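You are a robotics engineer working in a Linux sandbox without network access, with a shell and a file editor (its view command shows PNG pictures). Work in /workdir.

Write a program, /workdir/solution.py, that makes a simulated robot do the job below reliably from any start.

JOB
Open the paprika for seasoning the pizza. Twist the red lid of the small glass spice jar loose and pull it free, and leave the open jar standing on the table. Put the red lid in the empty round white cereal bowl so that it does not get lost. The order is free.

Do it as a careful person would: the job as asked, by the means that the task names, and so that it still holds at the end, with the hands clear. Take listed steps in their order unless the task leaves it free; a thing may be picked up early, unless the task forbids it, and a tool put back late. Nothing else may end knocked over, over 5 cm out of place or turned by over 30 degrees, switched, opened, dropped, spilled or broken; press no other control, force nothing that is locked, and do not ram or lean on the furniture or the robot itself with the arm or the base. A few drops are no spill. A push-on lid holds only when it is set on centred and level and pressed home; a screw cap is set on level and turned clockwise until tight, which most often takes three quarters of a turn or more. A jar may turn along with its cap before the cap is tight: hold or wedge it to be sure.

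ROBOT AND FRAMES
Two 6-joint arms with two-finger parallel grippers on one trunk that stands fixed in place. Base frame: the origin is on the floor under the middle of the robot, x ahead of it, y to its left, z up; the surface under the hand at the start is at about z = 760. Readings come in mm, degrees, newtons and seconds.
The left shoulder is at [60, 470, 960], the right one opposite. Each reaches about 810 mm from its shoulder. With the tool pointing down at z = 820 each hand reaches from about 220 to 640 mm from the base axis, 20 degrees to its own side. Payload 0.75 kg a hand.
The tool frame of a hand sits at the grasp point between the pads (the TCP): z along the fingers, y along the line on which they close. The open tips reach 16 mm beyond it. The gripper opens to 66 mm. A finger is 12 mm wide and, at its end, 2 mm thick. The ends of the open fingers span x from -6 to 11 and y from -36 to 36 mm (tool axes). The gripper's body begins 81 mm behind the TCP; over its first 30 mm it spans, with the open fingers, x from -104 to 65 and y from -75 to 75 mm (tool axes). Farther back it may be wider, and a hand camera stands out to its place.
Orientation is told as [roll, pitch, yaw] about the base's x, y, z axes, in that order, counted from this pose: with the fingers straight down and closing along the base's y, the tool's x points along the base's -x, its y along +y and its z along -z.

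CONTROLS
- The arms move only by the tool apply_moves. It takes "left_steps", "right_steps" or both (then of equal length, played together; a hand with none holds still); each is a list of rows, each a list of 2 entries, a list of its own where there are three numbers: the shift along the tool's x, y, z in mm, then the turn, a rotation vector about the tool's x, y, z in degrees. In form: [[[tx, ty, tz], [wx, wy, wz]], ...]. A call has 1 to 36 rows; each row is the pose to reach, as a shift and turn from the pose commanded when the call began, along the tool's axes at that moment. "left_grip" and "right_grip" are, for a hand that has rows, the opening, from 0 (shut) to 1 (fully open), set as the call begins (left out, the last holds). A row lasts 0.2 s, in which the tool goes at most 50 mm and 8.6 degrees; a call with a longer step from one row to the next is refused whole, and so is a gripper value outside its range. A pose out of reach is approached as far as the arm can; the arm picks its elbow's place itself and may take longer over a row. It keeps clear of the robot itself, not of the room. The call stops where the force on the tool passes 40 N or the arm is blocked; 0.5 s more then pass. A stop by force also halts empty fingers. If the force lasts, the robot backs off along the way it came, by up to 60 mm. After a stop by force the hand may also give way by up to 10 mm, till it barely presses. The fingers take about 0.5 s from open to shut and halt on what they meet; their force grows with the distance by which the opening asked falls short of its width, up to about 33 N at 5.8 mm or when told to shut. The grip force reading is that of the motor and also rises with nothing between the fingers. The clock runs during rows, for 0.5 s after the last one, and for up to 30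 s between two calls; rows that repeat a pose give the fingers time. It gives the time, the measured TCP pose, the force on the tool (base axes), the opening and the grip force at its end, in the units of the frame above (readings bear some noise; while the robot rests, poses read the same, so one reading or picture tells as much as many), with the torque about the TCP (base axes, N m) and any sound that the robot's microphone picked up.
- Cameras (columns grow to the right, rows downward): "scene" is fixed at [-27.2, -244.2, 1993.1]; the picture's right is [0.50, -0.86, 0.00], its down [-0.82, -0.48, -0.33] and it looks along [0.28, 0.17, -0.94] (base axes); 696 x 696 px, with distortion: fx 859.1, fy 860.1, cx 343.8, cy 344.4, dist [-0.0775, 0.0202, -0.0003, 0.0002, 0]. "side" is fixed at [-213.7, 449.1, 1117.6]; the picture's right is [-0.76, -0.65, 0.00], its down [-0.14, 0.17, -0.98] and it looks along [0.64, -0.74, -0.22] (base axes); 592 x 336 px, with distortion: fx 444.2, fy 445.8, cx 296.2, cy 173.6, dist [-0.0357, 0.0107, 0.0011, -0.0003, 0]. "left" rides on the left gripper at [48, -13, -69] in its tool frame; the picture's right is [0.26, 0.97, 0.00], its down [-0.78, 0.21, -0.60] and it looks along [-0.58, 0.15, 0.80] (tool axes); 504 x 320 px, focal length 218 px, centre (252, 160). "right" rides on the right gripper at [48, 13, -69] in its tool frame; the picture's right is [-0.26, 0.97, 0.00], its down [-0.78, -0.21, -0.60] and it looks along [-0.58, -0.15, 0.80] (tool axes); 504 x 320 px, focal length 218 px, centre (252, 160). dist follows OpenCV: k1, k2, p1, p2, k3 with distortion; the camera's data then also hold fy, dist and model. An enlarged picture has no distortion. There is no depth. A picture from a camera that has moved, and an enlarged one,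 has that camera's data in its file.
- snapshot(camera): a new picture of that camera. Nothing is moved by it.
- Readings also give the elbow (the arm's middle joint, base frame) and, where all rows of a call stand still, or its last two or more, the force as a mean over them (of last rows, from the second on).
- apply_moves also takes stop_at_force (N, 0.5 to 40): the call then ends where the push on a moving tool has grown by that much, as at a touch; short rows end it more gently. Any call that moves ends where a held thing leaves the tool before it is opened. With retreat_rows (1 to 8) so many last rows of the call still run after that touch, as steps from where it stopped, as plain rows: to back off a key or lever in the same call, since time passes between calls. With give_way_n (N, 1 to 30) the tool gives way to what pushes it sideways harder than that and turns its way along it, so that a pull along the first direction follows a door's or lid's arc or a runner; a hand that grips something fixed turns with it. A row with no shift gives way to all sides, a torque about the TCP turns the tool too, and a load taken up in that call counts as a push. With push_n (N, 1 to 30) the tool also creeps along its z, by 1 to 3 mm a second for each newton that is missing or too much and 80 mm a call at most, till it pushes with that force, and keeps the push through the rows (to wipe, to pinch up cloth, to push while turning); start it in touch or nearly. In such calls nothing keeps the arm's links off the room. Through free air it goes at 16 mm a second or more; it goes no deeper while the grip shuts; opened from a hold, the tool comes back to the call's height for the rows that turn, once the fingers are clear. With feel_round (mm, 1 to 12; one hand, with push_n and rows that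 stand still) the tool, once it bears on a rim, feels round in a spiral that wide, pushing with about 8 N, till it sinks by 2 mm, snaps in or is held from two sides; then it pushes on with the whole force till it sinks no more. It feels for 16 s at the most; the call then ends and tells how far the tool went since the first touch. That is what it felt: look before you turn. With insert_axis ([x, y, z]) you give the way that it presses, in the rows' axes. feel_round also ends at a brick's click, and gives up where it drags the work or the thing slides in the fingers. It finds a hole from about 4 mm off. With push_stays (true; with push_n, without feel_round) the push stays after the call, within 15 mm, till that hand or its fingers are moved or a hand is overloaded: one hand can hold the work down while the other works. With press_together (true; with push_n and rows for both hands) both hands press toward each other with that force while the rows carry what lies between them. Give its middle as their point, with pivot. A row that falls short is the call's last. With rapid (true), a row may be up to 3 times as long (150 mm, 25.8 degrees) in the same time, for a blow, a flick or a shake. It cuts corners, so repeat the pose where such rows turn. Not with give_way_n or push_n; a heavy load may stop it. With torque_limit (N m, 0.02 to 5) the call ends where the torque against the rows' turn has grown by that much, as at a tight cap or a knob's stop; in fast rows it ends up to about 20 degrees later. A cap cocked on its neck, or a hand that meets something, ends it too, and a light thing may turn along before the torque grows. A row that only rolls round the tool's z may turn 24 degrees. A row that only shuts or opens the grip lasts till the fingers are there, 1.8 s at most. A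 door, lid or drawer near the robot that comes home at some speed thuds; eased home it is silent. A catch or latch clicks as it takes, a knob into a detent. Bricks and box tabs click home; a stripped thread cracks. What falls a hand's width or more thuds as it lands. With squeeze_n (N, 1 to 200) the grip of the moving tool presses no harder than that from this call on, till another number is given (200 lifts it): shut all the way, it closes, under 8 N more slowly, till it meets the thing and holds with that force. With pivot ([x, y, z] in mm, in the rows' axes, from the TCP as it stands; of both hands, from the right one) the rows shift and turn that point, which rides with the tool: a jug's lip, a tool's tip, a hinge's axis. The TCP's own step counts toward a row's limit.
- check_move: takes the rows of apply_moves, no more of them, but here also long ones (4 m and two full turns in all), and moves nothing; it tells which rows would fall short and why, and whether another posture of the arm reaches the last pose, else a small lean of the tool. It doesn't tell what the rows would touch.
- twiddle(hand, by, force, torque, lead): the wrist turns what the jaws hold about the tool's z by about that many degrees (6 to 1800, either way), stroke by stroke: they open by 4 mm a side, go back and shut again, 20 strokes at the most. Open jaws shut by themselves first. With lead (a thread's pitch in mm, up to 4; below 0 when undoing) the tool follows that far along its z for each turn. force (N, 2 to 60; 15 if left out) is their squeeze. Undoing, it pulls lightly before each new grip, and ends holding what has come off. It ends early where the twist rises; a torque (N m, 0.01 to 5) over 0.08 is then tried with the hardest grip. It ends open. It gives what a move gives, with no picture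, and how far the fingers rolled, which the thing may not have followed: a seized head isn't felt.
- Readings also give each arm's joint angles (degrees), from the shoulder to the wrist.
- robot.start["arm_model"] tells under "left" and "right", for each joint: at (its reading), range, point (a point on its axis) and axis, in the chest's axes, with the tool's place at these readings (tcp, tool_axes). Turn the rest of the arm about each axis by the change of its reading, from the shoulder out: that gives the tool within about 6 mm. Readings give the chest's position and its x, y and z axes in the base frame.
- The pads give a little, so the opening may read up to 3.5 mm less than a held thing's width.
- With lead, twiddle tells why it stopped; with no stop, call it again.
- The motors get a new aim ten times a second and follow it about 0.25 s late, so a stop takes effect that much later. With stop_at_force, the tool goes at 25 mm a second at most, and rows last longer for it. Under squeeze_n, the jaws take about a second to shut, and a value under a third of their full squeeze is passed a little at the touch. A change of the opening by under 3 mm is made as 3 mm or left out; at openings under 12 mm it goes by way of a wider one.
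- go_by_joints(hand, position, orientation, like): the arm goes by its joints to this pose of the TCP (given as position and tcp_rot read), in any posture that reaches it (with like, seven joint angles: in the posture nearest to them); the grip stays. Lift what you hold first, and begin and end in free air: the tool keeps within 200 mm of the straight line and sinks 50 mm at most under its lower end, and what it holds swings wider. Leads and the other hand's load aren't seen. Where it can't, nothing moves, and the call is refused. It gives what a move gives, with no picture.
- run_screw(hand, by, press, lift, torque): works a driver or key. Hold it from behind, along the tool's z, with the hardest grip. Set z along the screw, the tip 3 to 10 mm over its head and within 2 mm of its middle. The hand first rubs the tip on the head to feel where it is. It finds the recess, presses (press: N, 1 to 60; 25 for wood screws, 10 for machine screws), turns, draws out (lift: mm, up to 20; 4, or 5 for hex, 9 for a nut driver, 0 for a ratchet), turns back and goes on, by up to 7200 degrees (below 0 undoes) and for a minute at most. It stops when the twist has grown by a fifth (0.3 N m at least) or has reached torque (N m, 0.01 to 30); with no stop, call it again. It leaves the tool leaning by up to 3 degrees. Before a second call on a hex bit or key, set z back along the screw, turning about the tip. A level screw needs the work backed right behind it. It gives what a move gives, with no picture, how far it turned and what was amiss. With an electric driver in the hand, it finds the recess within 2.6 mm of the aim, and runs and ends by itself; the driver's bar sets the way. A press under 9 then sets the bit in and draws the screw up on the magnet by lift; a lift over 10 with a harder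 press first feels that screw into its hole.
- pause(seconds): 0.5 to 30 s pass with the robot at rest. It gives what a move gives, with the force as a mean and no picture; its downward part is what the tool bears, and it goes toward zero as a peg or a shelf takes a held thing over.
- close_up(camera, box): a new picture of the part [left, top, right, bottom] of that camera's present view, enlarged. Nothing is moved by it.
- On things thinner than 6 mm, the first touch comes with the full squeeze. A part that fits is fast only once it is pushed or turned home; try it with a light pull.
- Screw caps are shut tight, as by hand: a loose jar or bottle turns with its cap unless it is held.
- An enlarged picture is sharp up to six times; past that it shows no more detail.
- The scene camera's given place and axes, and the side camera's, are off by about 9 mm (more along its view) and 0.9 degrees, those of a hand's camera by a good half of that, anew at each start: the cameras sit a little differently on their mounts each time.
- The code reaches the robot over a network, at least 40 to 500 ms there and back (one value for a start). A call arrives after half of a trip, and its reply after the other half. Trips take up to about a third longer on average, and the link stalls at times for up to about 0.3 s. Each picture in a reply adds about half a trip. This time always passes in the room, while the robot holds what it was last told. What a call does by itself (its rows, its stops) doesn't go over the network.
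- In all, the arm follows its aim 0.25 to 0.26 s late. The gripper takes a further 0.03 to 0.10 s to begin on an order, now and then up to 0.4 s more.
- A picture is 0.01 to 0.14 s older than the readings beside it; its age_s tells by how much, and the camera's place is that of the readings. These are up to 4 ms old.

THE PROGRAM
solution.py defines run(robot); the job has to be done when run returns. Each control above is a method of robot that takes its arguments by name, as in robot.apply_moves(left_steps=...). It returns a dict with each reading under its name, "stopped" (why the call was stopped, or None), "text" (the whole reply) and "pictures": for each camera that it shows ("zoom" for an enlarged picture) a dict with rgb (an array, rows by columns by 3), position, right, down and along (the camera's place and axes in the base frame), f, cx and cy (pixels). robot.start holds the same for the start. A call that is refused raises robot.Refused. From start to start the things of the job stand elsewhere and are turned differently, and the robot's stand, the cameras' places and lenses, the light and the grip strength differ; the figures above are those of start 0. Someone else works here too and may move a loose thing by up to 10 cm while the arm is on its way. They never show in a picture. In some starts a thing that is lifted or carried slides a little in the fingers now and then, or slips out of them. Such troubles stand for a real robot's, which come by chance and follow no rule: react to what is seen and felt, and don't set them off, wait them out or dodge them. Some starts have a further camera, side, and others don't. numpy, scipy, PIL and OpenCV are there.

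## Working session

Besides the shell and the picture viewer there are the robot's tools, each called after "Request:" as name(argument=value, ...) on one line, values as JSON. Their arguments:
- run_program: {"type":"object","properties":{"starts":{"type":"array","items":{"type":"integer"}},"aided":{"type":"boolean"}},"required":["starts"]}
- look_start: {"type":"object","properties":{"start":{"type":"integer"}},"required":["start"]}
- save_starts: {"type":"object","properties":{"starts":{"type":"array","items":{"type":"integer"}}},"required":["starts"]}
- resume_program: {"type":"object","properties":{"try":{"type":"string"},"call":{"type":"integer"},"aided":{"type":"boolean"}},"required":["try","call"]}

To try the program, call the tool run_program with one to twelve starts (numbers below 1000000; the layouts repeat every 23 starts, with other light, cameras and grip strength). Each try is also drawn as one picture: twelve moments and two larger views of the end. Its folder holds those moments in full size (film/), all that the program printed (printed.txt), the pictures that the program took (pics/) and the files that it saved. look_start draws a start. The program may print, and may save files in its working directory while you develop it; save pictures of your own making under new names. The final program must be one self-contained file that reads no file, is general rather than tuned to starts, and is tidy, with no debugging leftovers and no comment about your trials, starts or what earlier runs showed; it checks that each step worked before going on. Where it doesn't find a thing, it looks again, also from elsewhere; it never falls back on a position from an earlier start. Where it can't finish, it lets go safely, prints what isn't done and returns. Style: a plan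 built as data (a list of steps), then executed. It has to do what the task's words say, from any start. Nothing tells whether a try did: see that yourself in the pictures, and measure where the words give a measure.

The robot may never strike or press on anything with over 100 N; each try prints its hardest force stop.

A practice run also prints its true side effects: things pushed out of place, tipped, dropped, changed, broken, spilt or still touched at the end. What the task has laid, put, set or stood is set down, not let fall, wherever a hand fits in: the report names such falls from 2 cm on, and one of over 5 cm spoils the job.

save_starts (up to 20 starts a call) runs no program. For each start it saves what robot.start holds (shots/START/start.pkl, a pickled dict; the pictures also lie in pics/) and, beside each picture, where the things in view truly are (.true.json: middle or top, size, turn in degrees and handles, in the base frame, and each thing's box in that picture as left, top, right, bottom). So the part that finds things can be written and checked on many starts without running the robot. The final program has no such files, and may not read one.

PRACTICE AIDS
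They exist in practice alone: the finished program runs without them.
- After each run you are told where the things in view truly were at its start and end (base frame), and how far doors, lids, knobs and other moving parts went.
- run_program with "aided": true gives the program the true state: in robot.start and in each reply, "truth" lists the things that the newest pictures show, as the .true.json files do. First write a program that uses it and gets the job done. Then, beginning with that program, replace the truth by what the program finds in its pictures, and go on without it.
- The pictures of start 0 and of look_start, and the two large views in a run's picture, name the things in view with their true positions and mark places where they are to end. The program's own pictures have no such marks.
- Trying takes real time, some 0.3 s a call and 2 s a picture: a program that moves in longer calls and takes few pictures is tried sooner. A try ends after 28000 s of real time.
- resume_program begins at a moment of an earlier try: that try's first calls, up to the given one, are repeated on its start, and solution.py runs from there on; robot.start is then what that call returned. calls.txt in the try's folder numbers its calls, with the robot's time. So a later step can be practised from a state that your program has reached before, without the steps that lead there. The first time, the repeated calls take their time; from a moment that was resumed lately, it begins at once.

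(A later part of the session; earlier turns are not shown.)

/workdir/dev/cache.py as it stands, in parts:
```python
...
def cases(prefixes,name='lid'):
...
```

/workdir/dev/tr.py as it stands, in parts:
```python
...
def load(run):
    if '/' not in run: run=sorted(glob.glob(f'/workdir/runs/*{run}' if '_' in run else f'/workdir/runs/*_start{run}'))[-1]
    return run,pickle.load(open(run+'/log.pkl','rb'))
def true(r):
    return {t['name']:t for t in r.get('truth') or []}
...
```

```bash
cd /workdir && cat src/e_job*
```

```text
# ---------------------------------------------------------------- the job

Step = namedtuple("Step", "goal action")
SURVEY = {"right": ((0, 150), (0, 65)), "left": ((55, 65), (0, 150), (-55, 65))}


class Job:
    """What is known about the jar, the lid and the bowl, and the steps that act on them."""

    def __init__(self, robot):
        self.body = Body(robot)
        self.arms = {side: Arm(self.body, side) for side in SHOULDERS}
        self.holder, self.twister = self.arms["left"], self.arms["right"]
        self.fixed_cameras = [camera for camera in ("scene", "side") if camera in robot.start["pictures"]]
        self.lid_is = "on the jar"
        self.turned = 0
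        self.lid_seen = self.jar_seen = self.bowl_seen = None
        self.jar = self.bowl = self.surroundings = self.tactic = None

    # ---- looking

    def view(self, camera):
        return self.arms[camera].look() if camera in self.arms else View(self.body.picture(camera))

    def park(self, lookout=LOOKOUTS[0]):
        for arm in self.arms.values():
            arm.park(lookout)

    def find(self, shape, height, cameras):
        """A clear sighting by a fixed camera, or one on which two cameras agree, or None."""
        likely = []
        for camera in cameras:
            view = self.view(camera)
            fit = scan(view, shape, height)
            if fit.quality > CLEARLY_SEEN and camera in self.fixed_cameras:
                return Sighting(shape, camera, view, fit.centre)
            if fit.quality > LIKELY_SEEN:
                likely.append(Sighting(shape, camera, view, fit.centre))
        return next((a for a, b in itertools.combinations(likely, 2) if apart(a.centre, b.centre) < 45), None)

    def search(self, shape, height):
        """Look for a shape with the arms at one lookout after another; at last with the hands' cameras too."""
        for cameras, lookout in itertools.product((self.fixed_cameras, [*self.fixed_cameras, *self.arms]), LOOKOUTS):
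            self.park(lookout)
            sighting = self.find(shape, height, cameras)
            if sighting:
                self.park()
                return sighting
        raise Trouble(f"the {shape.name} is nowhere to be seen")

    def survey(self):
        """Look at the lid from several sides to learn where there is room; false if it is not on the jar."""
        self.lid_seen = self.search(LID, LID_ON_JAR)
        sightings, lid = [], self.lid_seen.centre
        for side, stations in SURVEY.items():
            arm = self.arms[side]
            if arm.mount is None:
                arm.look()
            for swing, back in stations:
                pose = vantage(side, lid, swing, back)
                if pose:
                    arm.move(*pose)
                    view = arm.look()
                    fit = fit_shape(view, LID, lid, 60, 30)
                    if fit.quality > LID.enough:
                        sightings.append(Sighting(LID, side, view, fit.centre))
                        lid = np.mean([seen.centre for seen in sightings], 0) * LEVEL + LID_ON_JAR * UP
            arm.park()
        if len(sightings) < 2:
            return False
        self.check_unmoved()
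        self.jar, self.jar_seen = lid, self.lid_seen
        self.surroundings = Surroundings(lid, [self.lid_seen, *sightings])
        return True

    def look_around(self):
        """Find the bowl, and find out where the lid is."""
        self.bowl_seen = self.search(BOWL, BOWL_RIM)
        self.bowl = self.bowl_seen.centre
        if self.lid_is == "in hand":
            return
        loose = self.turned > THREAD_TURN
        if loose and attempt(self.check_lid):
            self.lid_is = "in the bowl"
        elif self.survey():
            self.lid_is = "on the jar"
            self.tactic = choose_tactic(self.surroundings, self.jar, self.nearest_x())
        else:
            require(loose, "the hands' cameras do not find the lid")
            self.lid_is = "on the table"

    def nearest_x(self):
        """How near to the robot the table is known to reach."""
        return min(self.jar[0] - 15, self.bowl[0] - 40)

    def check_unmoved(self):
        """The room for the hands was measured with the lid and the bowl where a fixed camera saw them."""
        for seen in (self.lid_seen, self.bowl_seen):
            if seen.camera in self.fixed_cameras:
                now = scan(self.view(seen.camera), seen.shape, seen.centre[2])
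                require(now.quality < CLEARLY_SEEN or apart(now.centre, seen.centre) < 25,
                        f"the {seen.shape.name} was moved")

    def check_lid(self):
        """Look down into the bowl."""
        arm, pose = self.twister, vantage("right", self.bowl, 0, 45)
        require(pose, "the bowl is out of reach")
        arm.move(*pose)
        arm.sight_lying(arm.sight(BOWL, self.bowl, 55) + (9 - BOWL_DEPTH) * UP, 36)
        arm.park()

    def check_jar(self):
        """The open jar is clear glass; it shows by hiding the table behind it."""
        _, camera, _, top = self.jar_seen
        bare = self.view(camera).sees_past(top - np.arange(30, 80, 5)[:, None] * UP, top)
        require(bare.mean() < 0.5, "the jar is not seen standing in its place")

    # ---- opening the jar

    def fetch_jar(self):
        """Take the jar from above and move it, just clear of the table."""
        (_, side, axes), shift = self.tactic.carry, self.tactic.shift
        arm = self.arms[side]
        arm.move(self.jar - 160 * axes[:, 2], axes)
        lid = arm.close_in(self.jar, axes, (100, 0, 55), (40, 0, 15))
        arm.take(lid - CARRY_BELOW_LID * UP, "jar")
        self.check_unmoved()
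        height = arm.tcp[2]
        for _ in range(5):
            if arm.tcp[2] < height + 9:
                arm.move(arm.aim + (height + 18 - arm.tcp[2]) * UP, step=10, rest=1)
        legs = math.ceil(np.linalg.norm(shift) / 18)
        for _ in range(legs):
            arm.move(arm.aim + shift / legs + (height + 14 - arm.tcp[2]) * UP, step=9, rest=0)
            arm.check_hold("jar")
        arm.release()
        arm.park()
        before = self.lid_seen
        now = spot(self.view(before.camera), LID, before.centre + shift, 45, 45)
        require(now.quality > LID.enough, "the jar is not seen where it was set down")
        self.jar = self.jar + now.centre - before.centre
        self.lid_seen = self.jar_seen = before._replace(centre=now.centre)

    def hold_jar(self):
        arm, axes = self.holder, tool(self.tactic.heading, HOLDER_LEAN)
        ahead = axes[:, 2]
        arm.travel(self.jar - 130 * ahead + 59 * UP, axes, -1)
        lid = arm.close_in(self.jar, axes, (130, 0, 75), (60, -5, 20))
        self.check_unmoved()
        arm.take(lid - HOLD_BELOW_LID * UP - PAD_AHEAD * ahead, "jar")

    def unscrew(self):
        """Turn the lid in strokes, with a new grip for each, until it lifts off."""
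        arm, stroke = self.twister, self.tactic.stroke
        first, last = tool(stroke.start, stroke.lean), tool(stroke.start + stroke.span, stroke.lean)
        arm.move(self.jar - 120 * first[:, 2] + 35 * UP, first)
        lid = arm.close_in(self.jar, first, (80, 15, 55), (40, 10, 15))
        upright = None
        for _ in range(MOST_STROKES):
            lid = arm.close_in(lid, first, (20, 8, 15))
            upright = lid if upright is None else upright
            arm.take(lid - PAD_AHEAD * first[:, 2], "lid")
            self.turned += stroke.span
            arm.move(arm.aim + PAD_AHEAD * (first - last)[:, 2] + (upright - lid) * LEVEL, last, turn=4)
            self.holder.check_hold("jar")
            if self.turned > THREAD_TURN and self.pull_lid():
                return
            arm.release()
            arm.move(lid - 25 * last[:, 2] + 40 * UP, rest=0)
            arm.move(lid - 35 * first[:, 2] + 40 * UP, first, rest=0)
        raise Trouble("the lid does not come loose")

    def pull_lid(self):
        """Lift the lid by stages; false as soon as the jar comes along."""
        arm = self.twister
        aim, lid_height, jar_height = arm.aim, arm.tcp[2], self.holder.tcp[2]
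        for lift in (20, 32, 44, 56, 70):
            arm.move(aim + lift * UP, step=6)
            arm.check_hold("lid")
            if self.holder.tcp[2] > jar_height + 2.5:
                break
            if arm.tcp[2] > lid_height + 18:
                self.lid_is = "in hand"
                return True
        arm.move(aim, step=6)
        return False

    def release_jar(self):
        self.holder.release()
        self.holder.park()

    # ---- placing the lid

    def pick_up_lid(self):
        def clearance(points):
            """The light bowl may be nudged, but the jar would topple."""
            return min(clear_of(points, self.jar_seen.centre + 5 * UP, 22) - 6, clear_of(points, self.bowl, 75) + 14,
                       self.surroundings.clearance(points) + 14)

        arm, lid = self.twister, self.search(LID, LID_ON_TABLE).centre
        cost, _, axes = best_grasp([arm.side], [lid], -10, clearance)
        require(cost < math.inf, "there is no room to grasp the lid")
        ahead = axes[:, 2]
        arm.move(lid - 220 * ahead + 30 * UP, axes)
        for back, span in ((140, 60), (90, 24), (55, 18)):
            arm.move(lid - back * ahead, step=20)
            lid = arm.sight_lying(lid, span)
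        arm.touch_down((lid - 8 * ahead) * LEVEL + TABLE * UP)
        arm.grip(0)
        arm.check_hold("lid")
        self.lid_is = "in hand"
        arm.move(arm.aim - 90 * ahead + 20 * UP, step=12, rest=0)

    def in_the_way(self):
        return np.vstack([JAR + self.jar, HAND @ self.holder.axes.T + self.holder.tcp])

    def lay_lid(self):
        arm, bowl = self.twister, self.bowl
        axes = steep_axes(bowl + (24 - BOWL_DEPTH) * UP, self.in_the_way())
        back = -60 * unit(axes[:, 2] * LEVEL)
        arm.move(arm.aim + max(bowl[2] + 125 - arm.aim[2], 0) * UP, step=15, rest=0)
        arm.move(bowl + back + 135 * UP, axes, step=20, rest=0)
        for height, span in ((110, 55), (85, 15)):
            arm.move(bowl + back + height * UP, step=20)
            arm.check_hold("lid")
            bowl = arm.sight(BOWL, bowl, span)
        arm.lay_down(bowl - BOWL_DEPTH * UP)
        self.lid_is = "let go"
        arm.withdraw()

    def put_lid_aside(self):
        """Lay a lid that cannot go into the bowl on the freest patch of table beside the jar."""
        arm = self.twister
        places = [place for place in self.jar * LEVEL + 120 * RING + TABLE * UP if place[0] > self.nearest_x()]
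        floor = max(places, key=lambda place: self.surroundings.clearance(place[None])
                    - 0.1 * apart(place, SHOULDERS[arm.side]))
        arm.move(floor + 200 * UP, steep_axes(floor + 20 * UP, self.in_the_way()))
        arm.move(floor + 130 * UP)
        arm.lay_down(floor)
        self.lid_is = "on the table"

    def let_go(self):
        """Release the jar and clear both hands; a lid that is in hand stays there."""
        if self.lid_is == "in hand" and not self.twister.holds():
            self.lid_is = "dropped"
        for arm in (self.twister, self.holder):
            if arm is self.holder or self.lid_is != "in hand":
                attempt(arm.release)
            if not attempt(arm.park):
                attempt(arm.park)


def build_plan(job):
    """The steps that are left to do, from where things now are."""
    plan = []
    if job.lid_is == "on the jar":
        if job.tactic.carry:
            plan.append(Step("stand the jar where both hands can work on it", job.fetch_jar))
        plan += [Step("hold the jar", job.hold_jar),
                 Step("twist the lid loose and pull it free", job.unscrew)]
    if job.lid_is == "on the table":
        plan.append(Step("pick up the lid", job.pick_up_lid))
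    if job.lid_is != "in the bowl":
        plan += [Step("lay the lid in the bowl", job.lay_lid),
                 Step("check that the lid lies in the bowl", job.check_lid)]
    return plan + [Step("let go of the jar", job.release_jar),
                   Step("check that the open jar stands", job.check_jar)]


def run(robot):
    job = Job(robot)
    plan = [Step("open the jar and lay its lid in the bowl", None)]
    for _ in range(ATTEMPTS):
        if attempt(job.look_around):
            plan = build_plan(job)
            while plan and attempt(plan[0].action):
                plan.pop(0)
            if not plan:
                print("Done: the open jar stands on the table and its lid lies in the bowl.")
                return
        job.let_go()
    if job.lid_is == "in hand":
        attempt(job.put_lid_aside)
        job.let_go()
    print("Not done:", "; ".join(step.goal for step in plan) + ".")
```

```bash
cd /workdir && cat src/b_vision*
```

```text
# ---------------------------------------------------------------- vision

Shape = namedtuple("Shape", "name body colour inner outer enough")
Fit = namedtuple("Fit", "centre quality")
Sighting = namedtuple("Sighting", "shape camera view centre")

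LID = Shape("lid", lathe((19.4, -9), (19.4, 7), (18, 9)), "red", 15, 27, 0.55)
BOWL = Shape("bowl", lathe((75, 0)), "white", 69, 81, 0.4)
CLEARLY_SEEN, LIKELY_SEEN = 0.88, 0.7
CELL = 3


class View:
    """A picture with its camera's geometry and colour masks."""

    def __init__(self, picture, shift=0.0, twist=np.eye(3)):
        self.eye = np.array(picture["position"], float) + shift
        self.axes = np.array([picture[key] for key in ("right", "down", "along")], float) @ twist.T
        self.focal = np.array([picture["f"], picture.get("fy", picture["f"])])
        self.centre = np.array([picture["cx"], picture["cy"]])
        self.lens = list(picture.get("dist", (0, 0)))[:2]
        self.rgb = cv2.GaussianBlur(picture["rgb"].astype(np.float32), (0, 0), 0.8)
        self.size = np.array(self.rgb.shape[1::-1])
        red, green, blue = self.rgb.transpose(2, 0, 1)
        light = self.rgb.max(2)
        tint = 1 - self.rgb.min(2) / np.maximum(light, 1)
        hue = (green - blue) / np.maximum(red - self.rgb.min(2), 1)
        warm = (red == light) & (red > 45)
        self.masks = {"red": warm & (tint > 0.14) & (abs(hue) < np.minimum(0.2, 0.65 * tint)),
                      "wood": warm & (tint > 0.55) & (hue > 0.2) & (hue < 0.55),
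                      "white": (tint < 0.35) & (light > 135),
                      "pale": (tint < 0.45) & (light > 190)}

    def project(self, points):
        local = (points - self.eye) @ self.axes.T
        flat = local[..., :2] / np.maximum(local[..., 2:], 1e-3)
        square = np.minimum((flat * flat).sum(-1, keepdims=True), 2)
        return flat * (1 + self.lens[0] * square + self.lens[1] * square ** 2) * self.focal + self.centre

    def scale(self, point):
        """Pixels to the millimetre at a point."""
        return self.focal[0] / np.linalg.norm(point - self.eye)

    def inside(self, pixels, border=1):
        return ((pixels > border) & (pixels < self.size - border)).all(-1)

    def pick(self, image, pixels):
        index = np.clip(pixels, 0, self.size - 1).astype(int)
        return image[index[..., 1], index[..., 0]]

    def shows(self, mask, pixels):
        return self.pick(mask, pixels) & self.inside(pixels)

    def sees_past(self, points, near):
        """Which of the points near a place have a patch of bare table behind them."""
        width = 2 * max(1, round(5 * self.scale(near))) + 1
        brush = cv2.getStructuringElement(cv2.MORPH_ELLIPSE, (width, width))
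        return self.shows(cv2.erode(self.masks["wood"].astype(np.uint8), brush) > 0, self.project(points))

    def edges(self, pixels, normals, reach):
        """Where the colour changes along each normal, and by how much."""
        steps = np.arange(-reach, reach + 0.01, 0.25)
        at = (pixels[:, None] + normals[:, None] * steps[:, None] - 0.5).astype(np.float32)
        colour = cv2.remap(self.rgb, at[..., 0], at[..., 1], cv2.INTER_LINEAR, borderMode=cv2.BORDER_REPLICATE)
        first = colour[:, :4].mean(1, keepdims=True)
        change = colour[:, -4:].mean(1, keepdims=True) - first
        contrast = np.linalg.norm(change, axis=2)
        share = ((colour - first) * change).sum(2) / np.maximum(contrast, 1) ** 2
        last = len(steps) - 1 - (share < 0.5)[:, ::-1].argmax(1)
        return pixels + normals * (steps[last] + 0.125)[:, None], contrast[:, 0]


def unit(vectors):
    return vectors / np.maximum(np.linalg.norm(vectors, axis=-1, keepdims=True), 1e-9)


def fingertip_edges():
    """Points along three edges of each open fingertip, in the tool frame."""
    outer, front, back = np.array([[8.5, 34.4, 16], [8.5, 32.4, 16], [-1.1, 32.4, 16]])
    front_run, back_run = np.array([[0.21, 0.41, -1], [-0.344, 0.09, -1]])
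    runs = [np.linspace(outer + 20 * front_run, outer + 2 * front_run, 10),
            np.linspace(0.8 * front + 0.2 * back, 0.2 * front + 0.8 * back, 10),
            np.linspace(back + 2 * back_run, back + 24 * back_run, 10)]
    return np.array([run * [1, side, 1] for side in (-1, 1) for run in runs])


def fit_mount(view, tcp, axes):
    """A hand camera's true seat, from its own fingertips: quality, shift and twist in the tool frame."""
    points = fingertip_edges() @ axes.T + tcp
    along = view.project(points[:, -1]) - view.project(points[:, 0])
    normals = np.repeat(unit(along[:, ::-1] * [1, -1] * np.repeat([1, -1], 3)[:, None]), 10, 0)
    points = points.reshape(-1, 3)
    light = np.log(view.rgb[..., 0] + 20)
    shifts = grid((15, 1), (11, 1), (15, 1.5)).reshape(-1, 3) @ axes.T
    pixels = view.project(points - shifts[:, None])
    step = view.pick(light, pixels + 2 * normals) - view.pick(light, pixels - 2 * normals)
    seat = np.append(shifts[np.minimum(step, 0.8).mean(1).argmax()], np.zeros(3))

    def place(x):
        return view.project((points - view.eye - x[:3]) @ spin(x[3:]) + view.eye)

    for reach in (5, 3.5):
        found = view.edges(place(seat), normals, reach)[0]
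        result = least_squares(lambda x: np.append(((found - place(x)) * normals).sum(1), x[3:]),
                               seat, loss="soft_l1", f_scale=0.4)
        seat = result.x
    return np.mean(abs(result.fun[:-3]) < 0.8), axes.T @ seat[:3], axes.T @ seat[3:]


def outline(view, body, count):
    """Evenly spaced points on a convex body's silhouette, and their outward normals in the picture."""
    pixels = view.project(body)
    order = cv2.convexHull(pixels.astype(np.float32), returnPoints=False)[:, 0]
    order = np.append(order, order[0])
    along = np.append(0, np.cumsum(np.linalg.norm(np.diff(pixels[order], axis=0), axis=1)))
    at = np.linspace(0, along[-1], count, endpoint=False)
    points = np.stack([np.interp(at, along, column) for column in body[order].T], 1)
    pixels = view.project(points)
    return points, unit((np.roll(pixels, -1, 0) - np.roll(pixels, 1, 0))[:, ::-1] * [1, -1])


def rim_evidence(inner_hit, outer_hit, inner_colour, outer_colour):
    """From 0 to 1: the right colour inside an outline, and something else outside it."""
    contrast = np.linalg.norm(inner_colour - outer_colour, axis=-1)
    return inner_hit * np.where(outer_hit, np.minimum(contrast / 70, 1), 1)


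def spot(view, shape, middle, half_depth, half_width):
    """The place in a level area where a round shape shows best."""
    area = grid((half_depth + shape.outer, CELL), (half_width + shape.outer, CELL), (0, 1))[:, :, 0] + middle
    pixels = view.project(area)
    colour, hit = view.pick(view.rgb, pixels), view.pick(view.masks[shape.colour], pixels)
    filled = view.shows(view.masks[shape.colour] | view.masks["pale"], pixels)
    margin = shape.outer // CELL

    def beside(image, offset):
        return np.roll(image, -np.round(offset[:2] / CELL).astype(int), (0, 1))[margin:-margin, margin:-margin]

    rim = fill = 0.0
    for way in RING[::2]:
        inner, outer = way * shape.inner, way * shape.outer
        own = beside(hit, inner) | beside(hit, inner + CELL * way) & beside(filled, inner)
        rim = rim + rim_evidence(own, beside(hit, outer), beside(colour, inner), beside(colour, outer))
        fill = fill + beside(filled, 0.6 * inner)
    score = np.minimum(rim, fill) / len(RING[::2])
    best = np.unravel_index(cv2.GaussianBlur(score, (0, 0), 0.6).argmax(), score.shape)
    return Fit(area[margin:, margin:][best], score[best])


def scan(view, shape, height):
    """The best place for a shape at this height in the whole work area."""
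    return spot(view, shape, np.array([450.0, -30.0, height]), 300, 500)


def fit_shape(view, shape, near, span, rise):
    """Fit a silhouette within span beside a place and rise above or below it; the quality is the share seen."""
    mask = view.masks[shape.colour]
    ahead = unit(near - view.eye)
    if not view.inside(view.project(near), -view.size[1] / 4):
        return Fit(near, 0.0)
    across = unit(np.cross(view.axes[1], ahead))
    probe = max(2.5, 0.05 * shape.outer * view.scale(near))
    step = max(0.7 * probe / view.scale(near), span / 28)
    depth_step = min(step * np.linalg.norm(near - view.eye) / shape.outer, span / 3)
    shifts = grid((span, step), (span, step), (1.4 * span, depth_step)).reshape(-1, 3)
    shifts = shifts @ [across, np.cross(ahead, across), ahead]
    shifts = shifts[abs(shifts[:, 2]) < rise]
    points, normals = outline(view, shape.body + near, 32)
    pixels = view.project(points + shifts[:, None])
    inner, outer = pixels - probe * normals, pixels + probe * normals
    score = rim_evidence(view.shows(mask, inner), view.pick(mask, outer),
                         view.pick(view.rgb, inner), view.pick(view.rgb, outer)).mean(1)
    pose = np.append(near + shifts[score.argmax()], [0, 0])
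    own_or_glare = mask | view.masks["pale"]
    for reach in (2.4 * probe, 1.6 * probe, 3.5):
        tilt = spin([*pose[3:], 0])
        points, normals = outline(view, shape.body @ tilt.T + pose[:3], 48)
        local = (points - pose[:3]) @ tilt
        found, contrast = view.edges(view.project(points), normals, reach)
        use = contrast > np.where(view.pick(mask, found + 3 * normals), 35, 15)
        use &= view.inside(found, 3) & view.pick(own_or_glare, found - 3 * normals)

        def misfit(x):
            error = found - view.project(local @ spin([*x[3:], 0]).T + x[:3])
            return np.concatenate([(error * normals).sum(1) * use, (x[:3] - near) / (2 * span), x[3:] / 6])

        result = least_squares(misfit, pose, loss="cauchy", f_scale=0.7)
        pose = result.x
    plausible = (score.max() > 0.3 and apart(pose, near) < 1.5 * span and abs(pose[2] - near[2]) < rise
                 and math.hypot(*pose[3:]) < 25)
    return Fit(pose[:3], plausible * np.mean((abs(result.fun[:-5]) < 1.2) & use))


class Surroundings:
    """The room around the lid: whatever no view sees bare table behind is taken to be solid."""

    STEP = 7

    def __init__(self, lid, sightings):
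        """Each view is aligned on the lid; specks that lie wholly beside it belong to the jar."""
        voxels = grid((280, self.STEP), (280, self.STEP), (77, self.STEP)) + [*lid[:2], TABLE + 87]
        solid = np.ones(voxels.shape[:3], bool)
        for seen in sightings:
            solid &= ~seen.view.sees_past(voxels + seen.centre - lid, seen.centre)
        distance = np.linalg.norm((voxels - lid)[..., :2], axis=-1)
        solid &= (distance > 42) & (voxels[..., 2] < TABLE + 92)
        blobs = label(solid)[0]
        solid &= np.isin(blobs, blobs[distance > 72])
        solid = np.maximum.accumulate(solid[..., ::-1], axis=2)[..., ::-1]
        self.corner = voxels[0, 0, 0]
        self.room = distance_transform_edt(~solid) * self.STEP

    def clearance(self, points):
        index = np.clip(np.round((points - self.corner) / self.STEP), 0, np.array(self.room.shape) - 1)
        return self.room[tuple(index.astype(int).T)].min()
```

```bash
cd /workdir && cat src/d_robot* dev/drop.py dev/ed.py
```

```text
# ---------------------------------------------------------------- robot

LOOKOUTS = [{side: (np.array([x, sign * y, z]), tool(-sign * heading, lean))
             for side, sign in (("left", 1), ("right", -1))}
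            for x, y, z, heading, lean in ((290.0, 370.0, 1010.0, 45, 10),
                                           (290.0, 130.0, 1070.0, 10, 5),
                                           (330.0, 540.0, 1040.0, 45, 25))]


class Body:
    """The robot and its latest readings."""

    def __init__(self, robot):
        self.robot = robot
        self.readings = robot.start

    def do(self, control, **arguments):
        try:
            reply = getattr(self.robot, control)(**arguments)
        except self.robot.Refused as refusal:
            raise Trouble(f"the robot refused {control}: {refusal}") from None
        if "left_position" in reply:
            self.readings = reply
        return reply

    def picture(self, camera):
        return self.do("snapshot", camera=camera)["pictures"][camera]


class Arm:
    """One arm. Its soft joints leave the tool off its aim, so both poses are kept."""

    def __init__(self, body, side):
        self.body, self.side = body, side
        self.aim, self.aim_axes = self.tcp, self.axes
        self.mount = None
        self.taken_at = math.inf

    def reading(self, name):
        return self.body.readings[f"{self.side}_{name}"]

    @property
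    def tcp(self):
        return np.array(self.reading("position"))

    @property
    def axes(self):
        return Rotation.from_euler("xyz", self.reading("tcp_rot"), degrees=True).as_matrix() @ tool(0, 0)

    @property
    def gap(self):
        return self.reading("finger_gap")

    @property
    def lag(self):
        return self.aim - self.tcp

    def arrive(self, reply, tcp, axes):
        self.aim, self.aim_axes = (self.tcp, self.axes) if reply["stopped"] else (tcp, axes)
        require(not reply["stopped"], f"the {self.side} arm was stopped: {reply['stopped']}")

    def move(self, tcp, axes=None, step=30, turn=7, rest=2, **options):
        """Aim at a pose along a straight line, in rows of about step and turn."""
        axes = self.aim_axes if axes is None else axes
        shift = self.aim_axes.T @ (tcp - self.aim)
        twist = Rotation.from_matrix(self.aim_axes.T @ axes).as_rotvec(degrees=True)
        count = min(math.ceil(max(np.linalg.norm(shift) / step, np.linalg.norm(twist) / turn, 1)), 36 - rest)
        shares = np.minimum(np.arange(1, count + rest + 1) / count, 1)
        options[f"{self.side}_steps"] = [[(share * shift).tolist(), (share * twist).tolist()] for share in shares]
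        self.arrive(self.body.do("apply_moves", **options), tcp, axes)

    def reach(self, tcp):
        """Move slowly so that the tool itself, rather than its aim, comes to a place."""
        self.move(tcp + self.lag, step=10)

    def grip(self, opening):
        self.move(self.aim, rest=4, **{f"{self.side}_grip": opening})

    def travel(self, tcp, axes, wrist_sign=1):
        """Cross free air to a pose, by way of the joints if the wrist has to bend the other way."""
        angles = Rotation.from_matrix(axes @ tool(0, 0)).as_euler("xyz", degrees=True)

        def by_joints():
            self.arrive(self.body.do("go_by_joints", hand=self.side, position=tcp.tolist(), orientation=angles.tolist(),
                                     like=posture(self.side, tcp, axes, wrist_sign)), tcp, axes)

        if wrist_sign * self.reading("joint angles")[5] > 0:
            self.move(tcp, axes)
        elif not attempt(by_joints):
            self.move(self.aim + 40 * UP)
            by_joints()

    def withdraw(self):
        """Rise into free air: straight up at first, then also back along the fingers."""
        if self.tcp[2] < FREE_AIR - 30:
            self.move(self.aim + 50 * UP, step=12, rest=0)
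            way = UP - self.aim_axes[:, 2]
            self.move(self.aim + way * max(FREE_AIR - self.aim[2], 0) / way[2], step=20, rest=0)

    def park(self, lookout=LOOKOUTS[0]):
        if not np.array_equal(self.aim, lookout[self.side][0]):
            self.withdraw()
            self.travel(*lookout[self.side])

    def look(self):
        """The hand camera's view, corrected by the camera's seat once the open fingers have shown it."""
        self.body.do("pause", seconds=0.5)
        picture = self.body.picture(self.side)
        if self.mount is None and self.gap > 64:
            quality, *mount = fit_mount(View(picture), self.tcp, self.axes)
            self.mount = mount if quality > 0.85 else None
        shift, twist = self.mount or np.zeros((2, 3))
        return View(picture, self.axes @ shift, spin(self.axes @ twist))

    def sight(self, shape, near, span):
        """Where a shape is by this arm's own readings, in its present posture."""
        fit = fit_shape(self.look(), shape, near, span, 0.6 * span + 6)
        require(fit.quality > shape.enough, f"the {shape.name} is not seen where it was")
        return fit.centre

    def sight_lying(self, near, span):
        """Where a lid that lies at a known height is, whichever way up."""
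        fit = spot(self.look(), LID, near, span, span)
        require(fit.quality > 0.4, "the lid is not seen lying there")
        return fit.centre

    def close_in(self, lid, axes, *stations):
        """Sight the lid from ever nearer stations: back along the fingers, up, and the span to search."""
        for back, up, span in stations:
            self.move(lid - back * axes[:, 2] + up * UP, axes, step=20)
            lid = self.sight(LID, lid, span)
        return lid

    def take(self, place, name):
        """Come down to a place in two steps and shut the fingers on the jar or the lid."""
        self.reach(place + 0.4 * (self.tcp - place))
        self.reach(place)
        self.taken_at = self.aim[2]
        self.grip(0)
        self.check_hold(name)

    def holds(self):
        return 12 < self.gap < 45

    def check_hold(self, name):
        require(self.holds(), f"the {name} is not between the fingers")

    def release(self):
        """Open the fingers, with whatever they hold back at the height at which it was taken."""
        if self.holds() and self.aim[2] > self.taken_at + 1:
            self.move(self.aim + (self.taken_at - 6 - self.aim[2]) * UP, step=6)
        self.grip(1)

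    def touch_down(self, floor):
        """Sink in short steps until the fingers, or what they hold, meet a floor."""
        self.reach(floor + 32 * UP)
        for _ in range(6):
            height = self.tcp[2]
            self.move(self.aim - 5 * UP)
            if self.tcp[2] > height - 2.5:
                break
        self.taken_at = self.aim[2]

    def lay_down(self, floor):
        self.reach(floor + 75 * UP)
        self.touch_down(floor)
        self.check_hold("lid")
        self.grip(0.8)
        self.move(self.aim + 90 * UP, step=12, rest=0)
        self.grip(1)



# ---- development: forced drop of the lid during the carry
_move = Arm.move
_state = {"n": 0}
def _dropping(self, tcp, axes=None, **k):
    who = _sys._getframe(1).f_code.co_name
    if who == "lay_lid" and axes is not None and _state["n"] == 0:
        _state["n"] = 1
        share = np.random.default_rng(int(abs(self.tcp[0] * 10))).uniform(0.15, 0.6)
        _move(self, self.aim + share * (tcp - self.aim), rest=0)
        _move(self, self.aim + 0.2 * (tcp - self.aim), rest=0, **{f"{self.side}_grip": 0.8})
        _move(self, self.aim, rest=4, **{f"{self.side}_grip": 0})
        raise Trouble("TEST DROP")
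    _move(self, tcp, axes, **k)
Arm.move = _dropping
A,B,C,D,J=[f'/workdir/src/{n}.py' for n in 'a_geometry b_vision c_planning d_robot e_job'.split()]
def sub(path,a,b,cnt=1):
    s=open(path).read(); assert s.count(a)>=1,(path,a); open(path,'w').write(s.replace(a,b,cnt))
def between(path,a,b,new):
    s=open(path).read(); i=s.index(a); j=s.index(b,i+1) if b else len(s); open(path,'w').write(s[:i]+new+s[j:])
```

```bash
cd /workdir && ls; ls dev; ls runs 2>/dev/null | tail -30; cat dev/sm.py dev/cache.py dev/wrap.py dev/ev.py
```

```text
build.sh
dev
pics
runs
shots
solution.py
src
start0
tbl.py
base.py
both.py
cache.py
col.py
core0.py
core1.py
data.py
drop.py
e1.py
e2.py
e3.py
e4.py
e5.py
e6.py
ed.py
err.py
ev.py
feas.py
fing.py
hh.py
hull.py
kin.py
mont.py
mv.py
rect.py
scanq.py
sm.py
spot.py
st.py
surv.py
t1.py
t2.py
t3.py
t4.py
t5.py
t6.py
t7.py
t8.py
tr.py
vis.py
weak.py
wrap.py
014_start55
014_start56
014_start58
014_start59
014_start60
014_start61
015_start62
015_start64
015_start65
015_start66
015_start67
015_start70
016_start62
016_start64
016_start65
016_start66
016_start67
016_start73
017_start100
017_start103
017_start108
017_start109
017_start110
017_start111
017_start112
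017_start113
017_start114
017_start95
017_start98
017_start99
"""summary of runs: sm.py prefix"""
import sys,glob,pickle,numpy as np
sys.path.insert(0,'/workdir/dev')
from tr import *
for run in sorted(glob.glob(f'/workdir/runs/{sys.argv[1]}_start*'),key=lambda s:int(s.split('start')[-1])):
    try: L=pickle.load(open(run+'/log.pkl','rb'))
    except Exception: print(run,'no log'); continue
    out=[run.split('/')[-1]]; last={}; tilt=0; q={}; F=0; strokes=0
    for i,(n,k,r,who,notes) in enumerate(L):
        for t in notes.get('choose_tactic',[]): out.append(f"[c{t[3]:.0f} sh{v(t[4][:2])} h{t[5]} st{t[6][1:]} {t[7][1] if t[7] else ''}]")
        for f in notes.get('fit_shape',[]):
            key=f[0][0]+':'+who.split('.')[0][:5]; q[key]=min(q.get(key,1),f[4])
        for side,p,R in notes.get('aim',[]):
            F=max(F,np.linalg.norm(r[side+'_ft_force']))
            if r['stopped']: out.append(f"STOP@{i}:{who}:{r['stopped'][:50]}")
        if who.endswith('unscrew.take.grip'): strokes+=1
        if r.get('sound'): out.append(f"SOUND@{i}:{r['sound']}")
        if n in('snapshot','start'):
            for m,t in true(r).items():
                if m=='spice jar': tilt=max(tilt,t['tilt'])
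                if m in('spice jar','small bowl','salt shaker'):
                    if m in last and np.linalg.norm(np.array(t['centre'])-last[m][1])>12: out.append(f"{m[-4:]}{v(np.array(t['centre'])-last[m][1])}@{last[m][0]}-{i}:{who.split('.')[0]}")
                    last[m]=(i,np.array(t['centre']))
    print(*out,f'strokes {strokes} tilt {tilt} F {F:.0f}',' '.join(f'{k}{x:.2f}' for k,x in q.items() if x<0.65))
"""cache lid fits: (run,i,who,file,picdata,note,truth)"""
exec(open('/workdir/dev/weak.py').read().split("if __na"+"me__")[0])
def cases(prefixes,name='lid'):
    out=[]
    for run in sorted(sum((glob.glob(f'/workdir/runs/{p}*') for p in prefixes),[])):
        L=pickle.load(open(run+'/log.pkl','rb')); fs=sorted(f for f in glob.glob(run+'/pics/*.png') if not f.split('/')[-1].startswith('000')); j=0; T={}
        for i,(n,k,r,who,notes) in enumerate(L):
            T=dict(T,**true(r))
            if n=='snapshot':
                for f in notes.get('fit_shape',[]):
                    if f[0]==name: out.append(dict(run=run.split('/')[-1],i=i,who=who.split('.')[0],file=fs[j],pic=r['pictures'][k['camera']],f=f,T=T))
                j+=1
    return out
def viewof(c): return refit_view(dict(c['pic'],rgb=np.array(Image.open(c['file']).convert('RGB'))),c['f'])


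# ---- development logging
import pickle, sys as _sys
np.set_printoptions(precision=1, suppress=True, linewidth=200)
_LOG, _T = [], []
def _strip(r):
    r = dict(r)
    if r.get("pictures"): r["pictures"] = {k: {a: b for a, b in p.items() if a != "rgb"} for k, p in r["pictures"].items()}
    return r
def _who():
    f = _sys._getframe(2); names = []
    while f:
        if f.f_code.co_name not in ("do", "run", "_run", "attempt", "move", "picture", "call", "<module>", "<genexpr>", "<listcomp>", "<lambda>") and "solution" in f.f_code.co_filename: names.append(f.f_code.co_name)
        f = f.f_back
    return ".".join(names[::-1])
class _Proxy:
    def __init__(s, r):
        s._r = r; s.start = r.start; s.Refused = r.Refused; _LOG.append(("start", {}, _strip(r.start), "", {}))
    def __getattr__(s, name):
        def call(**k):
            r = getattr(s._r, name)(**k); _LOG.append((name, k, _strip(r), _who(), {})); return r
        return call
def _note(key, value): _LOG[-1][4].setdefault(key, []).append(value)
def _tap(name, pick):
    fn = globals()[name]
    def tapped(*a, **k):
        out = fn(*a, **k); _note(name, pick(a, out)); return out
    globals()[name] = tapped
_tap("fit_shape", lambda a, o: (a[1].name, np.array(a[2]), a[3:5], np.array(o.centre), float(o.quality), a[0].eye, a[0].axes))
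_tap("spot", lambda a, o: (a[1].name, np.array(o.centre), float(o.quality)))
_tap("fit_mount", lambda a, o: o)
_tap("choose_tactic", lambda a, o: (a[0].corner, a[0].room.astype(np.float16), a[1], o.cost, o.shift, o.heading, tuple(o.stroke), o.carry and tuple(o.carry)))
_arrive = Arm.arrive
def _arrived(self, reply, tcp, axes):
    _note("aim", (self.side, np.array(tcp), axes)); return _arrive(self, reply, tcp, axes)
Arm.arrive = _arrived
_run = run
def run(robot):
    try: _run(_Proxy(robot))
    finally: pickle.dump(_LOG, open("log.pkl", "wb"))
"""trace with truth changes on every call: ev.py run from to"""
import sys; sys.path.insert(0,'/workdir/dev')
from tr import *
run,L=load(sys.argv[1]); a=sys.argv[2]; n=int(sys.argv[3])
a=int(a) if a.isdigit() else [i for i,l in enumerate(L) if l[3].startswith(a)][0]
prev={}
for i,(nm,k,r,who,notes) in enumerate(L):
    out=''
    for side,p,R in notes.get('aim',[]):
        t=np.array(r[side+'_position']); z=R[:,2]; out+=f"{side[0]} {v(t)} e{v(t-p)} h{np.degrees(np.arctan2(z[1],z[0])):.0f} l{np.degrees(np.arccos(-z[2])):.0f} g{r[side+'_finger_gap']:.0f}"+(' STOP' if r['stopped'] else '')
    for f in notes.get('fit_shape',[]): out+=f' {f[0]} {v(f[3])} q{f[4]:.2f}'
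    for f in notes.get('spot',[]): out+=f' {k.get("camera")} spot {f[0]} {v(f[1])} q{f[2]:.2f}'
    for m,t in true(r).items():
        if m in('spice jar','lid','small bowl'):
            s=f"{m[-3:]}{v(t['centre'])}t{t['tilt']}"
            if prev.get(m)!=s or i==a: out+=' '+s
            prev[m]=s
    if a<=i<a+n and out: print(i,who.replace('._dropping',''),out)
```

```bash
cd /workdir && cat dev/tr.py; python3 dev/sm.py 017; python3 - <<'E'
import json,glob,numpy as np
for s in range(23):
    T={}
    for f in glob.glob(f'/workdir/shots/{s}/pics/*.true.json'):
        d=json.load(open(f))
        d=d if isinstance(d,list) else d.get('things',d)
        for t in d: T[t['name']]=t
    print(s,{k:[round(x) for x in (t.get('centre') or t.get('top') or t.get('middle'))[:2]] for k,t in T.items()})
E
```

```text
"""trace: tr.py run [from [to]]"""
import pickle,sys,glob,numpy as np
from scipy.spatial.transform import Rotation
def v(a,p=0): return '('+','.join(f'{x:.{p}f}' for x in a)+')'
def load(run):
    if '/' not in run: run=sorted(glob.glob(f'/workdir/runs/*{run}' if '_' in run else f'/workdir/runs/*_start{run}'))[-1]
    return run,pickle.load(open(run+'/log.pkl','rb'))
def true(r):
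    return {t['name']:t for t in r.get('truth') or []}
if __name__=='__main__':
    run,L=load(sys.argv[1]); a=int(sys.argv[2]) if len(sys.argv)>2 else 0; b=int(sys.argv[3]) if len(sys.argv)>3 else 9999
    print(run,len(L)); prev=''
    for i,(n,k,r,who,notes) in enumerate(L):
        if not a<=i<=b: continue
        out=''
        for side,p,R in notes.get('aim',[]):
            t=np.array(r[side+'_position']); out+=f"{side[0]} {v(t)} e{v(t-p)} F{v(r[side+'_ft_force'])} g{r[side+'_finger_gap']:.1f}"
            if r['stopped']: out+=' STOP '+str(r['stopped'])
        if r.get('sound'): out+=' SOUND '+str(r['sound'])
        for f in notes.get('fit_shape',[]): out+=f' {f[0]} {v(f[3])} q{f[4]:.2f}'
        for f in notes.get('spot',[]): out+=f' spot {f[0]} {v(f[1])} q{f[2]:.2f}'
        for f in notes.get('fit_mount',[]): out+=f' mount q{f[0]:.2f}'
        if n in('snapshot','start'):
            T=true(r); s=' '.join(f"{m[-4:]}{v(T[m]['centre'])}y{T[m]['yaw']:.0f}t{T[m]['tilt']}" for m in('spice jar','lid') if m in T)
            if s!=prev: out+=' T:'+s
            prev=s
        if out: print(i,who,out)
017_start95 [c233 sh(-100,-80) h-50 st(38, 70, 40) left] strokes 7 tilt 0 F 29 
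017_start98 [c266 sh(-20,-120) h-80 st(38, 40, 40) left] strokes 7 tilt 0 F 27 b:lay_l0.31
017_start99 [c58 sh(-60,-40) h-110 st(45, 40, 60) left] strokes 5 tilt 0 F 26 b:lay_l0.44
017_start100 [c34 sh(0,0) h-70 st(45, 50, 40) ] strokes 8 tilt 0 F 26 
017_start103 [c40 sh(-20,-40) h-70 st(38, 50, 60) left] strokes 5 tilt 0 F 30 l:look_0.00
017_start108 [c60 sh(-100,-120) h-100 st(38, 50, 60) left] strokes 5 tilt 0 F 22 
017_start109 [c249 sh(-20,60) h-70 st(45, 50, 40) right] strokes 7 tilt 0 F 27 b:lay_l0.38
017_start110 [c28 sh(0,0) h-70 st(45, 50, 40) ] strokes 8 tilt 0 F 27 b:lay_l0.60
017_start111 [c41 sh(-20,-80) h-90 st(38, 60, 60) left] strokes 5 tilt 0 F 27 b:lay_l0.56
017_start112 [c22 sh(0,0) h-90 st(45, 40, 60) ] strokes 5 tilt 0 F 27 
017_start113 [c28 sh(0,0) h-90 st(38, 30, 60) ] strokes 5 tilt 0 F 26 
017_start114 [c267 sh(-160,-60) h-90 st(45, 40, 60) left] strokes 5 tilt 0 F 22 
0 {'spice jar': [364, 38], 'lid': [364, 38], 'small bowl': [334, -140], 'mozzarella piece': [649, -32], 'salt shaker': [420, 270], 'square bowl': [634, 15]}
1 {'spice jar': [338, 48], 'lid': [338, 48], 'small bowl': [388, -327], 'salt shaker': [420, 170], 'mozzarella piece': [599, -65], 'mozzarella crumb': [576, -70], 'square bowl': [634, -85]}
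2 {'spice jar': [425, 87], 'lid': [425, 87], 'small bowl': [409, -172], 'salt shaker': [470, 220], 'mozzarella piece': [663, -35], 'mozzarella crumb': [627, -20]}
3 {'spice jar': [499, 116], 'lid': [499, 116], 'small bowl': [408, -110], 'mozzarella piece': [625, -139], 'salt shaker': [420, 170], 'mozzarella crumb': [577, -70], 'square bowl': [634, -85]}
4 {'spice jar': [445, 135], 'lid': [445, 135], 'small bowl': [502, -164], 'salt shaker': [470, 320]}
5 {'spice jar': [325, 29], 'lid': [325, 29], 'small bowl': [384, -121], 'salt shaker': [420, 270], 'mozzarella piece': [613, 15]}
6 {'spice jar': [490, 134], 'lid': [490, 134], 'small bowl': [350, -36], 'salt shaker': [420, 220], 'mozzarella piece': [638, -98], 'mozzarella crumb': [577, -20]}
7 {'spice jar': [441, 136], 'lid': [441, 136], 'small bowl': [383, -55], 'salt shaker': [420, 370], 'mozzarella piece': [597, 65], 'mozzarella crumb': [639, 176], 'square bowl': [634, 115]}
8 {'spice jar': [379, 111], 'lid': [379, 111], 'small bowl': [345, -29], 'salt shaker': [470, 270], 'mozzarella piece': [664, -42], 'mozzarella crumb': [627, 30]}
9 {'spice jar': [324, 37], 'lid': [324, 37], 'small bowl': [350, -113], 'mozzarella piece': [628, -63], 'salt shaker': [420, 220], 'mozzarella crumb': [577, -20]}
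10 {'spice jar': [371, 96], 'lid': [371, 96], 'small bowl': [342, -140], 'salt shaker': [420, 170], 'mozzarella piece': [628, -113], 'mozzarella crumb': [576, -70], 'square bowl': [634, -85]}
11 {'spice jar': [458, 32], 'lid': [458, 32], 'small bowl': [322, -125], 'salt shaker': [420, 270], 'mozzarella piece': [621, -13], 'mozzarella crumb': [627, 37], 'flowered plate': [636, 218], 'square bowl': [634, 15]}
12 {'spice jar': [432, 111], 'lid': [432, 111], 'small bowl': [470, -129], 'salt shaker': [470, 270], 'mozzarella piece': [678, -13], 'mozzarella crumb': [627, 30]}
13 {'spice jar': [418, 96], 'lid': [418, 96], 'small bowl': [440, -60], 'salt shaker': [520, 270], 'mozzarella piece': [713, 15], 'mozzarella crumb': [677, 30]}
14 {'spice jar': [372, 146], 'lid': [372, 146], 'small bowl': [513, -163], 'salt shaker': [470, 320], 'flowered plate': [686, 267], 'mozzarella crumb': [677, 87], 'mozzarella piece': [663, 65], 'pastry brush': [570, 630], 'basil sprig': [726, 184], 'wooden spoon': [650, 600]}
15 {'spice jar': [452, 153], 'lid': [452, 153], 'small bowl': [370, -105], 'salt shaker': [420, 220], 'mozzarella piece': [599, -15], 'mozzarella crumb': [577, -20]}
16 {'spice jar': [477, 172], 'lid': [477, 172], 'small bowl': [393, -120], 'mozzarella piece': [663, 65], 'mozzarella crumb': [627, 80], 'salt shaker': [470, 320]}
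17 {'spice jar': [488, -35], 'lid': [488, -35], 'small bowl': [352, -45], 'salt shaker': [470, 270], 'mozzarella piece': [653, 8]}
18 {'spice jar': [421, 64], 'lid': [421, 64], 'small bowl': [500, -255], 'salt shaker': [520, 170]}
19 {'spice jar': [385, 113], 'lid': [385, 113], 'small bowl': [384, -129], 'salt shaker': [470, 220]}
20 {'spice jar': [363, 103], 'lid': [363, 103], 'small bowl': [433, -157], 'salt shaker': [470, 320], 'mozzarella piece': [671, 37], 'flowered plate': [686, 268], 'mozzarella crumb': [689, 126], 'square bowl': [684, 65]}
21 {'spice jar': [367, 84], 'lid': [367, 84], 'small bowl': [437, -97], 'salt shaker': [470, 270], 'mozzarella piece': [649, 35], 'mozzarella crumb': [627, 30]}
22 {'spice jar': [487, 172], 'lid': [487, 172], 'small bowl': [353, -31], 'mozzarella piece': [645, -49], 'salt shaker': [420, 220], 'square bowl': [634, -35]}
```

```bash
cd /workdir && python3 dev/ev.py 017_start98 lay_lid 60 | cut -c1-220; cat runs/017_start98/printed.txt
```

```text
145 lay_lid r (470,18,926) e(-2,-3,-26) h80 l38 g38
146 lay_lid r (338,-65,954) e(0,2,-9) h55 l20 g38
147 lay_lid r (337,-67,941) e(-1,0,3) h55 l20 g38
149 lay_lid.sight.look  bowl (354,-28,830) q0.31
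150 let_go.park.travel r (292,-369,1011) e(2,1,1) h45 l10 g38
151 let_go.release.grip l (485,20,810) e(-3,2,-10) h-80 l65 g66
152 let_go.park.withdraw l (484,20,841) e(-3,3,-29) h-80 l65 g66
153 let_go.park.withdraw l (478,78,939) e(1,1,-26) h-80 l65 g66
154 let_go.park.travel.by_joints l (292,370,1005) e(2,-0,-5) h-45 l10 g66
155 look_around.search.find.view  scene spot bowl (372,-18,828) q1.00
156 lay_lid r (290,-369,1010) e(0,1,-0) h45 l10 g38
157 lay_lid r (338,-72,968) e(0,-5,5) h55 l8 g38
158 lay_lid r (341,-68,948) e(3,-0,10) h55 l8 g38
160 lay_lid.sight.look  bowl (355,-29,829) q0.38
161 let_go.park.travel r (291,-369,1010) e(1,1,-0) h45 l10 g38
162 let_go.release.grip l (290,370,1005) e(-0,0,-5) h-45 l10 g66
163 look_around.search.find.view  scene spot bowl (372,-18,828) q1.00
164 lay_lid r (290,-369,1009) e(0,1,-1) h45 l10 g38
165 lay_lid r (336,-72,967) e(-2,-5,4) h55 l8 g38
166 lay_lid r (338,-66,948) e(0,2,10) h55 l8 g38
168 lay_lid.sight.look  bowl (355,-29,828) q0.35
169 let_go.park.travel r (292,-367,1010) e(2,3,0) h45 l10 g38
170 let_go.release.grip l (290,370,1005) e(-0,0,-5) h-45 l10 g66
171 look_around.search.find.view  scene spot bowl (372,-18,828) q1.00
172 lay_lid r (292,-367,1010) e(2,3,-0) h45 l10 g38
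173 lay_lid r (338,-69,967) e(-0,-2,4) h55 l8 g38
174 lay_lid r (340,-66,947) e(2,2,9) h55 l8 g38
176 lay_lid.sight.look  bowl (355,-29,828) q0.35
177 let_go.park.travel r (291,-370,1009) e(1,0,-1) h45 l10 g38
178 let_go.release.grip l (289,370,1006) e(-1,0,-4) h-45 l10 g66
179 look_around.search.find.view  scene spot bowl (372,-18,828) q1.00
180 lay_lid r (290,-370,1009) e(0,0,-1) h45 l10 g38
181 lay_lid r (336,-71,966) e(-2,-4,3) h55 l8 g38
182 lay_lid r (338,-68,948) e(-0,-0,10) h55 l8 g38
184 lay_lid.sight.look  bowl (355,-29,828) q0.38
185 let_go.park.travel r (290,-369,1007) e(-0,1,-3) h45 l10 g38
186 let_go.release.grip l (289,370,1006) e(-1,0,-4) h-45 l10 g66
187 look_around.search.find.view  scene spot bowl (372,-18,828) q1.00
188 lay_lid r (289,-369,1006) e(-1,1,-4) h45 l10 g38
189 lay_lid r (338,-70,968) e(1,-3,5) h55 l8 g38
190 lay_lid r (340,-67,948) e(2,0,10) h55 l8 g38
192 lay_lid.sight.look  bowl (355,-29,828) q0.38
193 let_go.park.travel r (293,-369,1012) e(3,1,2) h45 l10 g38
194 let_go.release.grip l (289,370,1006) e(-1,0,-4) h-45 l10 g66
195 let_go.release.grip l (289,370,1006) e(-1,0,-4) h-45 l10 g66
Trouble: the bowl is not seen where it was.
Trouble: the bowl is not seen where it was.
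Trouble: the bowl is not seen where it was.
Trouble: the bowl is not seen where it was.
Trouble: the bowl is not seen where it was.
Trouble: the bowl is not seen where it was.
Trouble: the place is out of the right hand's reach.
Not done: lay the lid in the bowl; check that the lid lies in the bowl; let go of the jar; check that the open jar stands.
```

```bash
cd /workdir && python3 - <<'E'
import sys; sys.path.insert(0,'dev')
exec(open('dev/cache.py').read())
cs=[c for c in cases(['017'],'bowl') if c['who'].startswith('lay')]
for c in cs: print(c['run'],c['i'],round(c['f'][4],2),c['f'][2], c['file'].split('/')[-1])
sel=[c for c in cs if c['f'][4]<0.62][:9]
ims=[np.array(Image.open(c['file']).convert('RGB')) for c in sel]
while len(ims)%3: ims.append(ims[0]*0)
Image.fromarray(np.vstack([np.hstack(ims[i:i+3]) for i in range(0,len(ims),3)])).save('pics/bowl_low.png')
E
```

```text
017_start100 137 0.71 (55, 39.0) 164_right.png
017_start100 140 0.73 (15, 15.0) 167_right.png
017_start103 124 0.69 (55, 39.0) 149_right.png
017_start103 127 0.75 (15, 15.0) 152_right.png
017_start108 131 0.81 (55, 39.0) 159_right.png
017_start108 134 0.77 (15, 15.0) 162_right.png
017_start109 147 0.38 (55, 39.0) 174_right.png
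017_start109 158 0.44 (55, 39.0) 186_right.png
017_start109 161 0.73 (15, 15.0) 189_right.png
017_start110 138 0.6 (55, 39.0) 167_right.png
017_start110 141 0.77 (15, 15.0) 170_right.png
017_start111 126 0.56 (55, 39.0) 152_right.png
017_start111 129 0.65 (15, 15.0) 156_right.png
017_start112 102 0.75 (55, 39.0) 127_right.png
017_start112 105 0.77 (15, 15.0) 130_right.png
017_start113 102 0.69 (55, 39.0) 123_right.png
017_start113 105 0.75 (15, 15.0) 126_right.png
017_start114 133 0.75 (55, 39.0) 160_right.png
017_start114 136 0.79 (15, 15.0) 163_right.png
017_start95 151 0.67 (55, 39.0) 181_right.png
017_start95 154 0.73 (15, 15.0) 184_right.png
017_start98 149 0.31 (55, 39.0) 180_right.png
017_start98 160 0.38 (55, 39.0) 192_right.png
017_start98 168 0.35 (55, 39.0) 201_right.png
017_start98 176 0.35 (55, 39.0) 209_right.png
017_start98 184 0.38 (55, 39.0) 217_right.png
017_start98 192 0.38 (55, 39.0) 225_right.png
017_start99 127 0.44 (55, 39.0) 154_right.png
017_start99 130 0.75 (15, 15.0) 157_right.png
```

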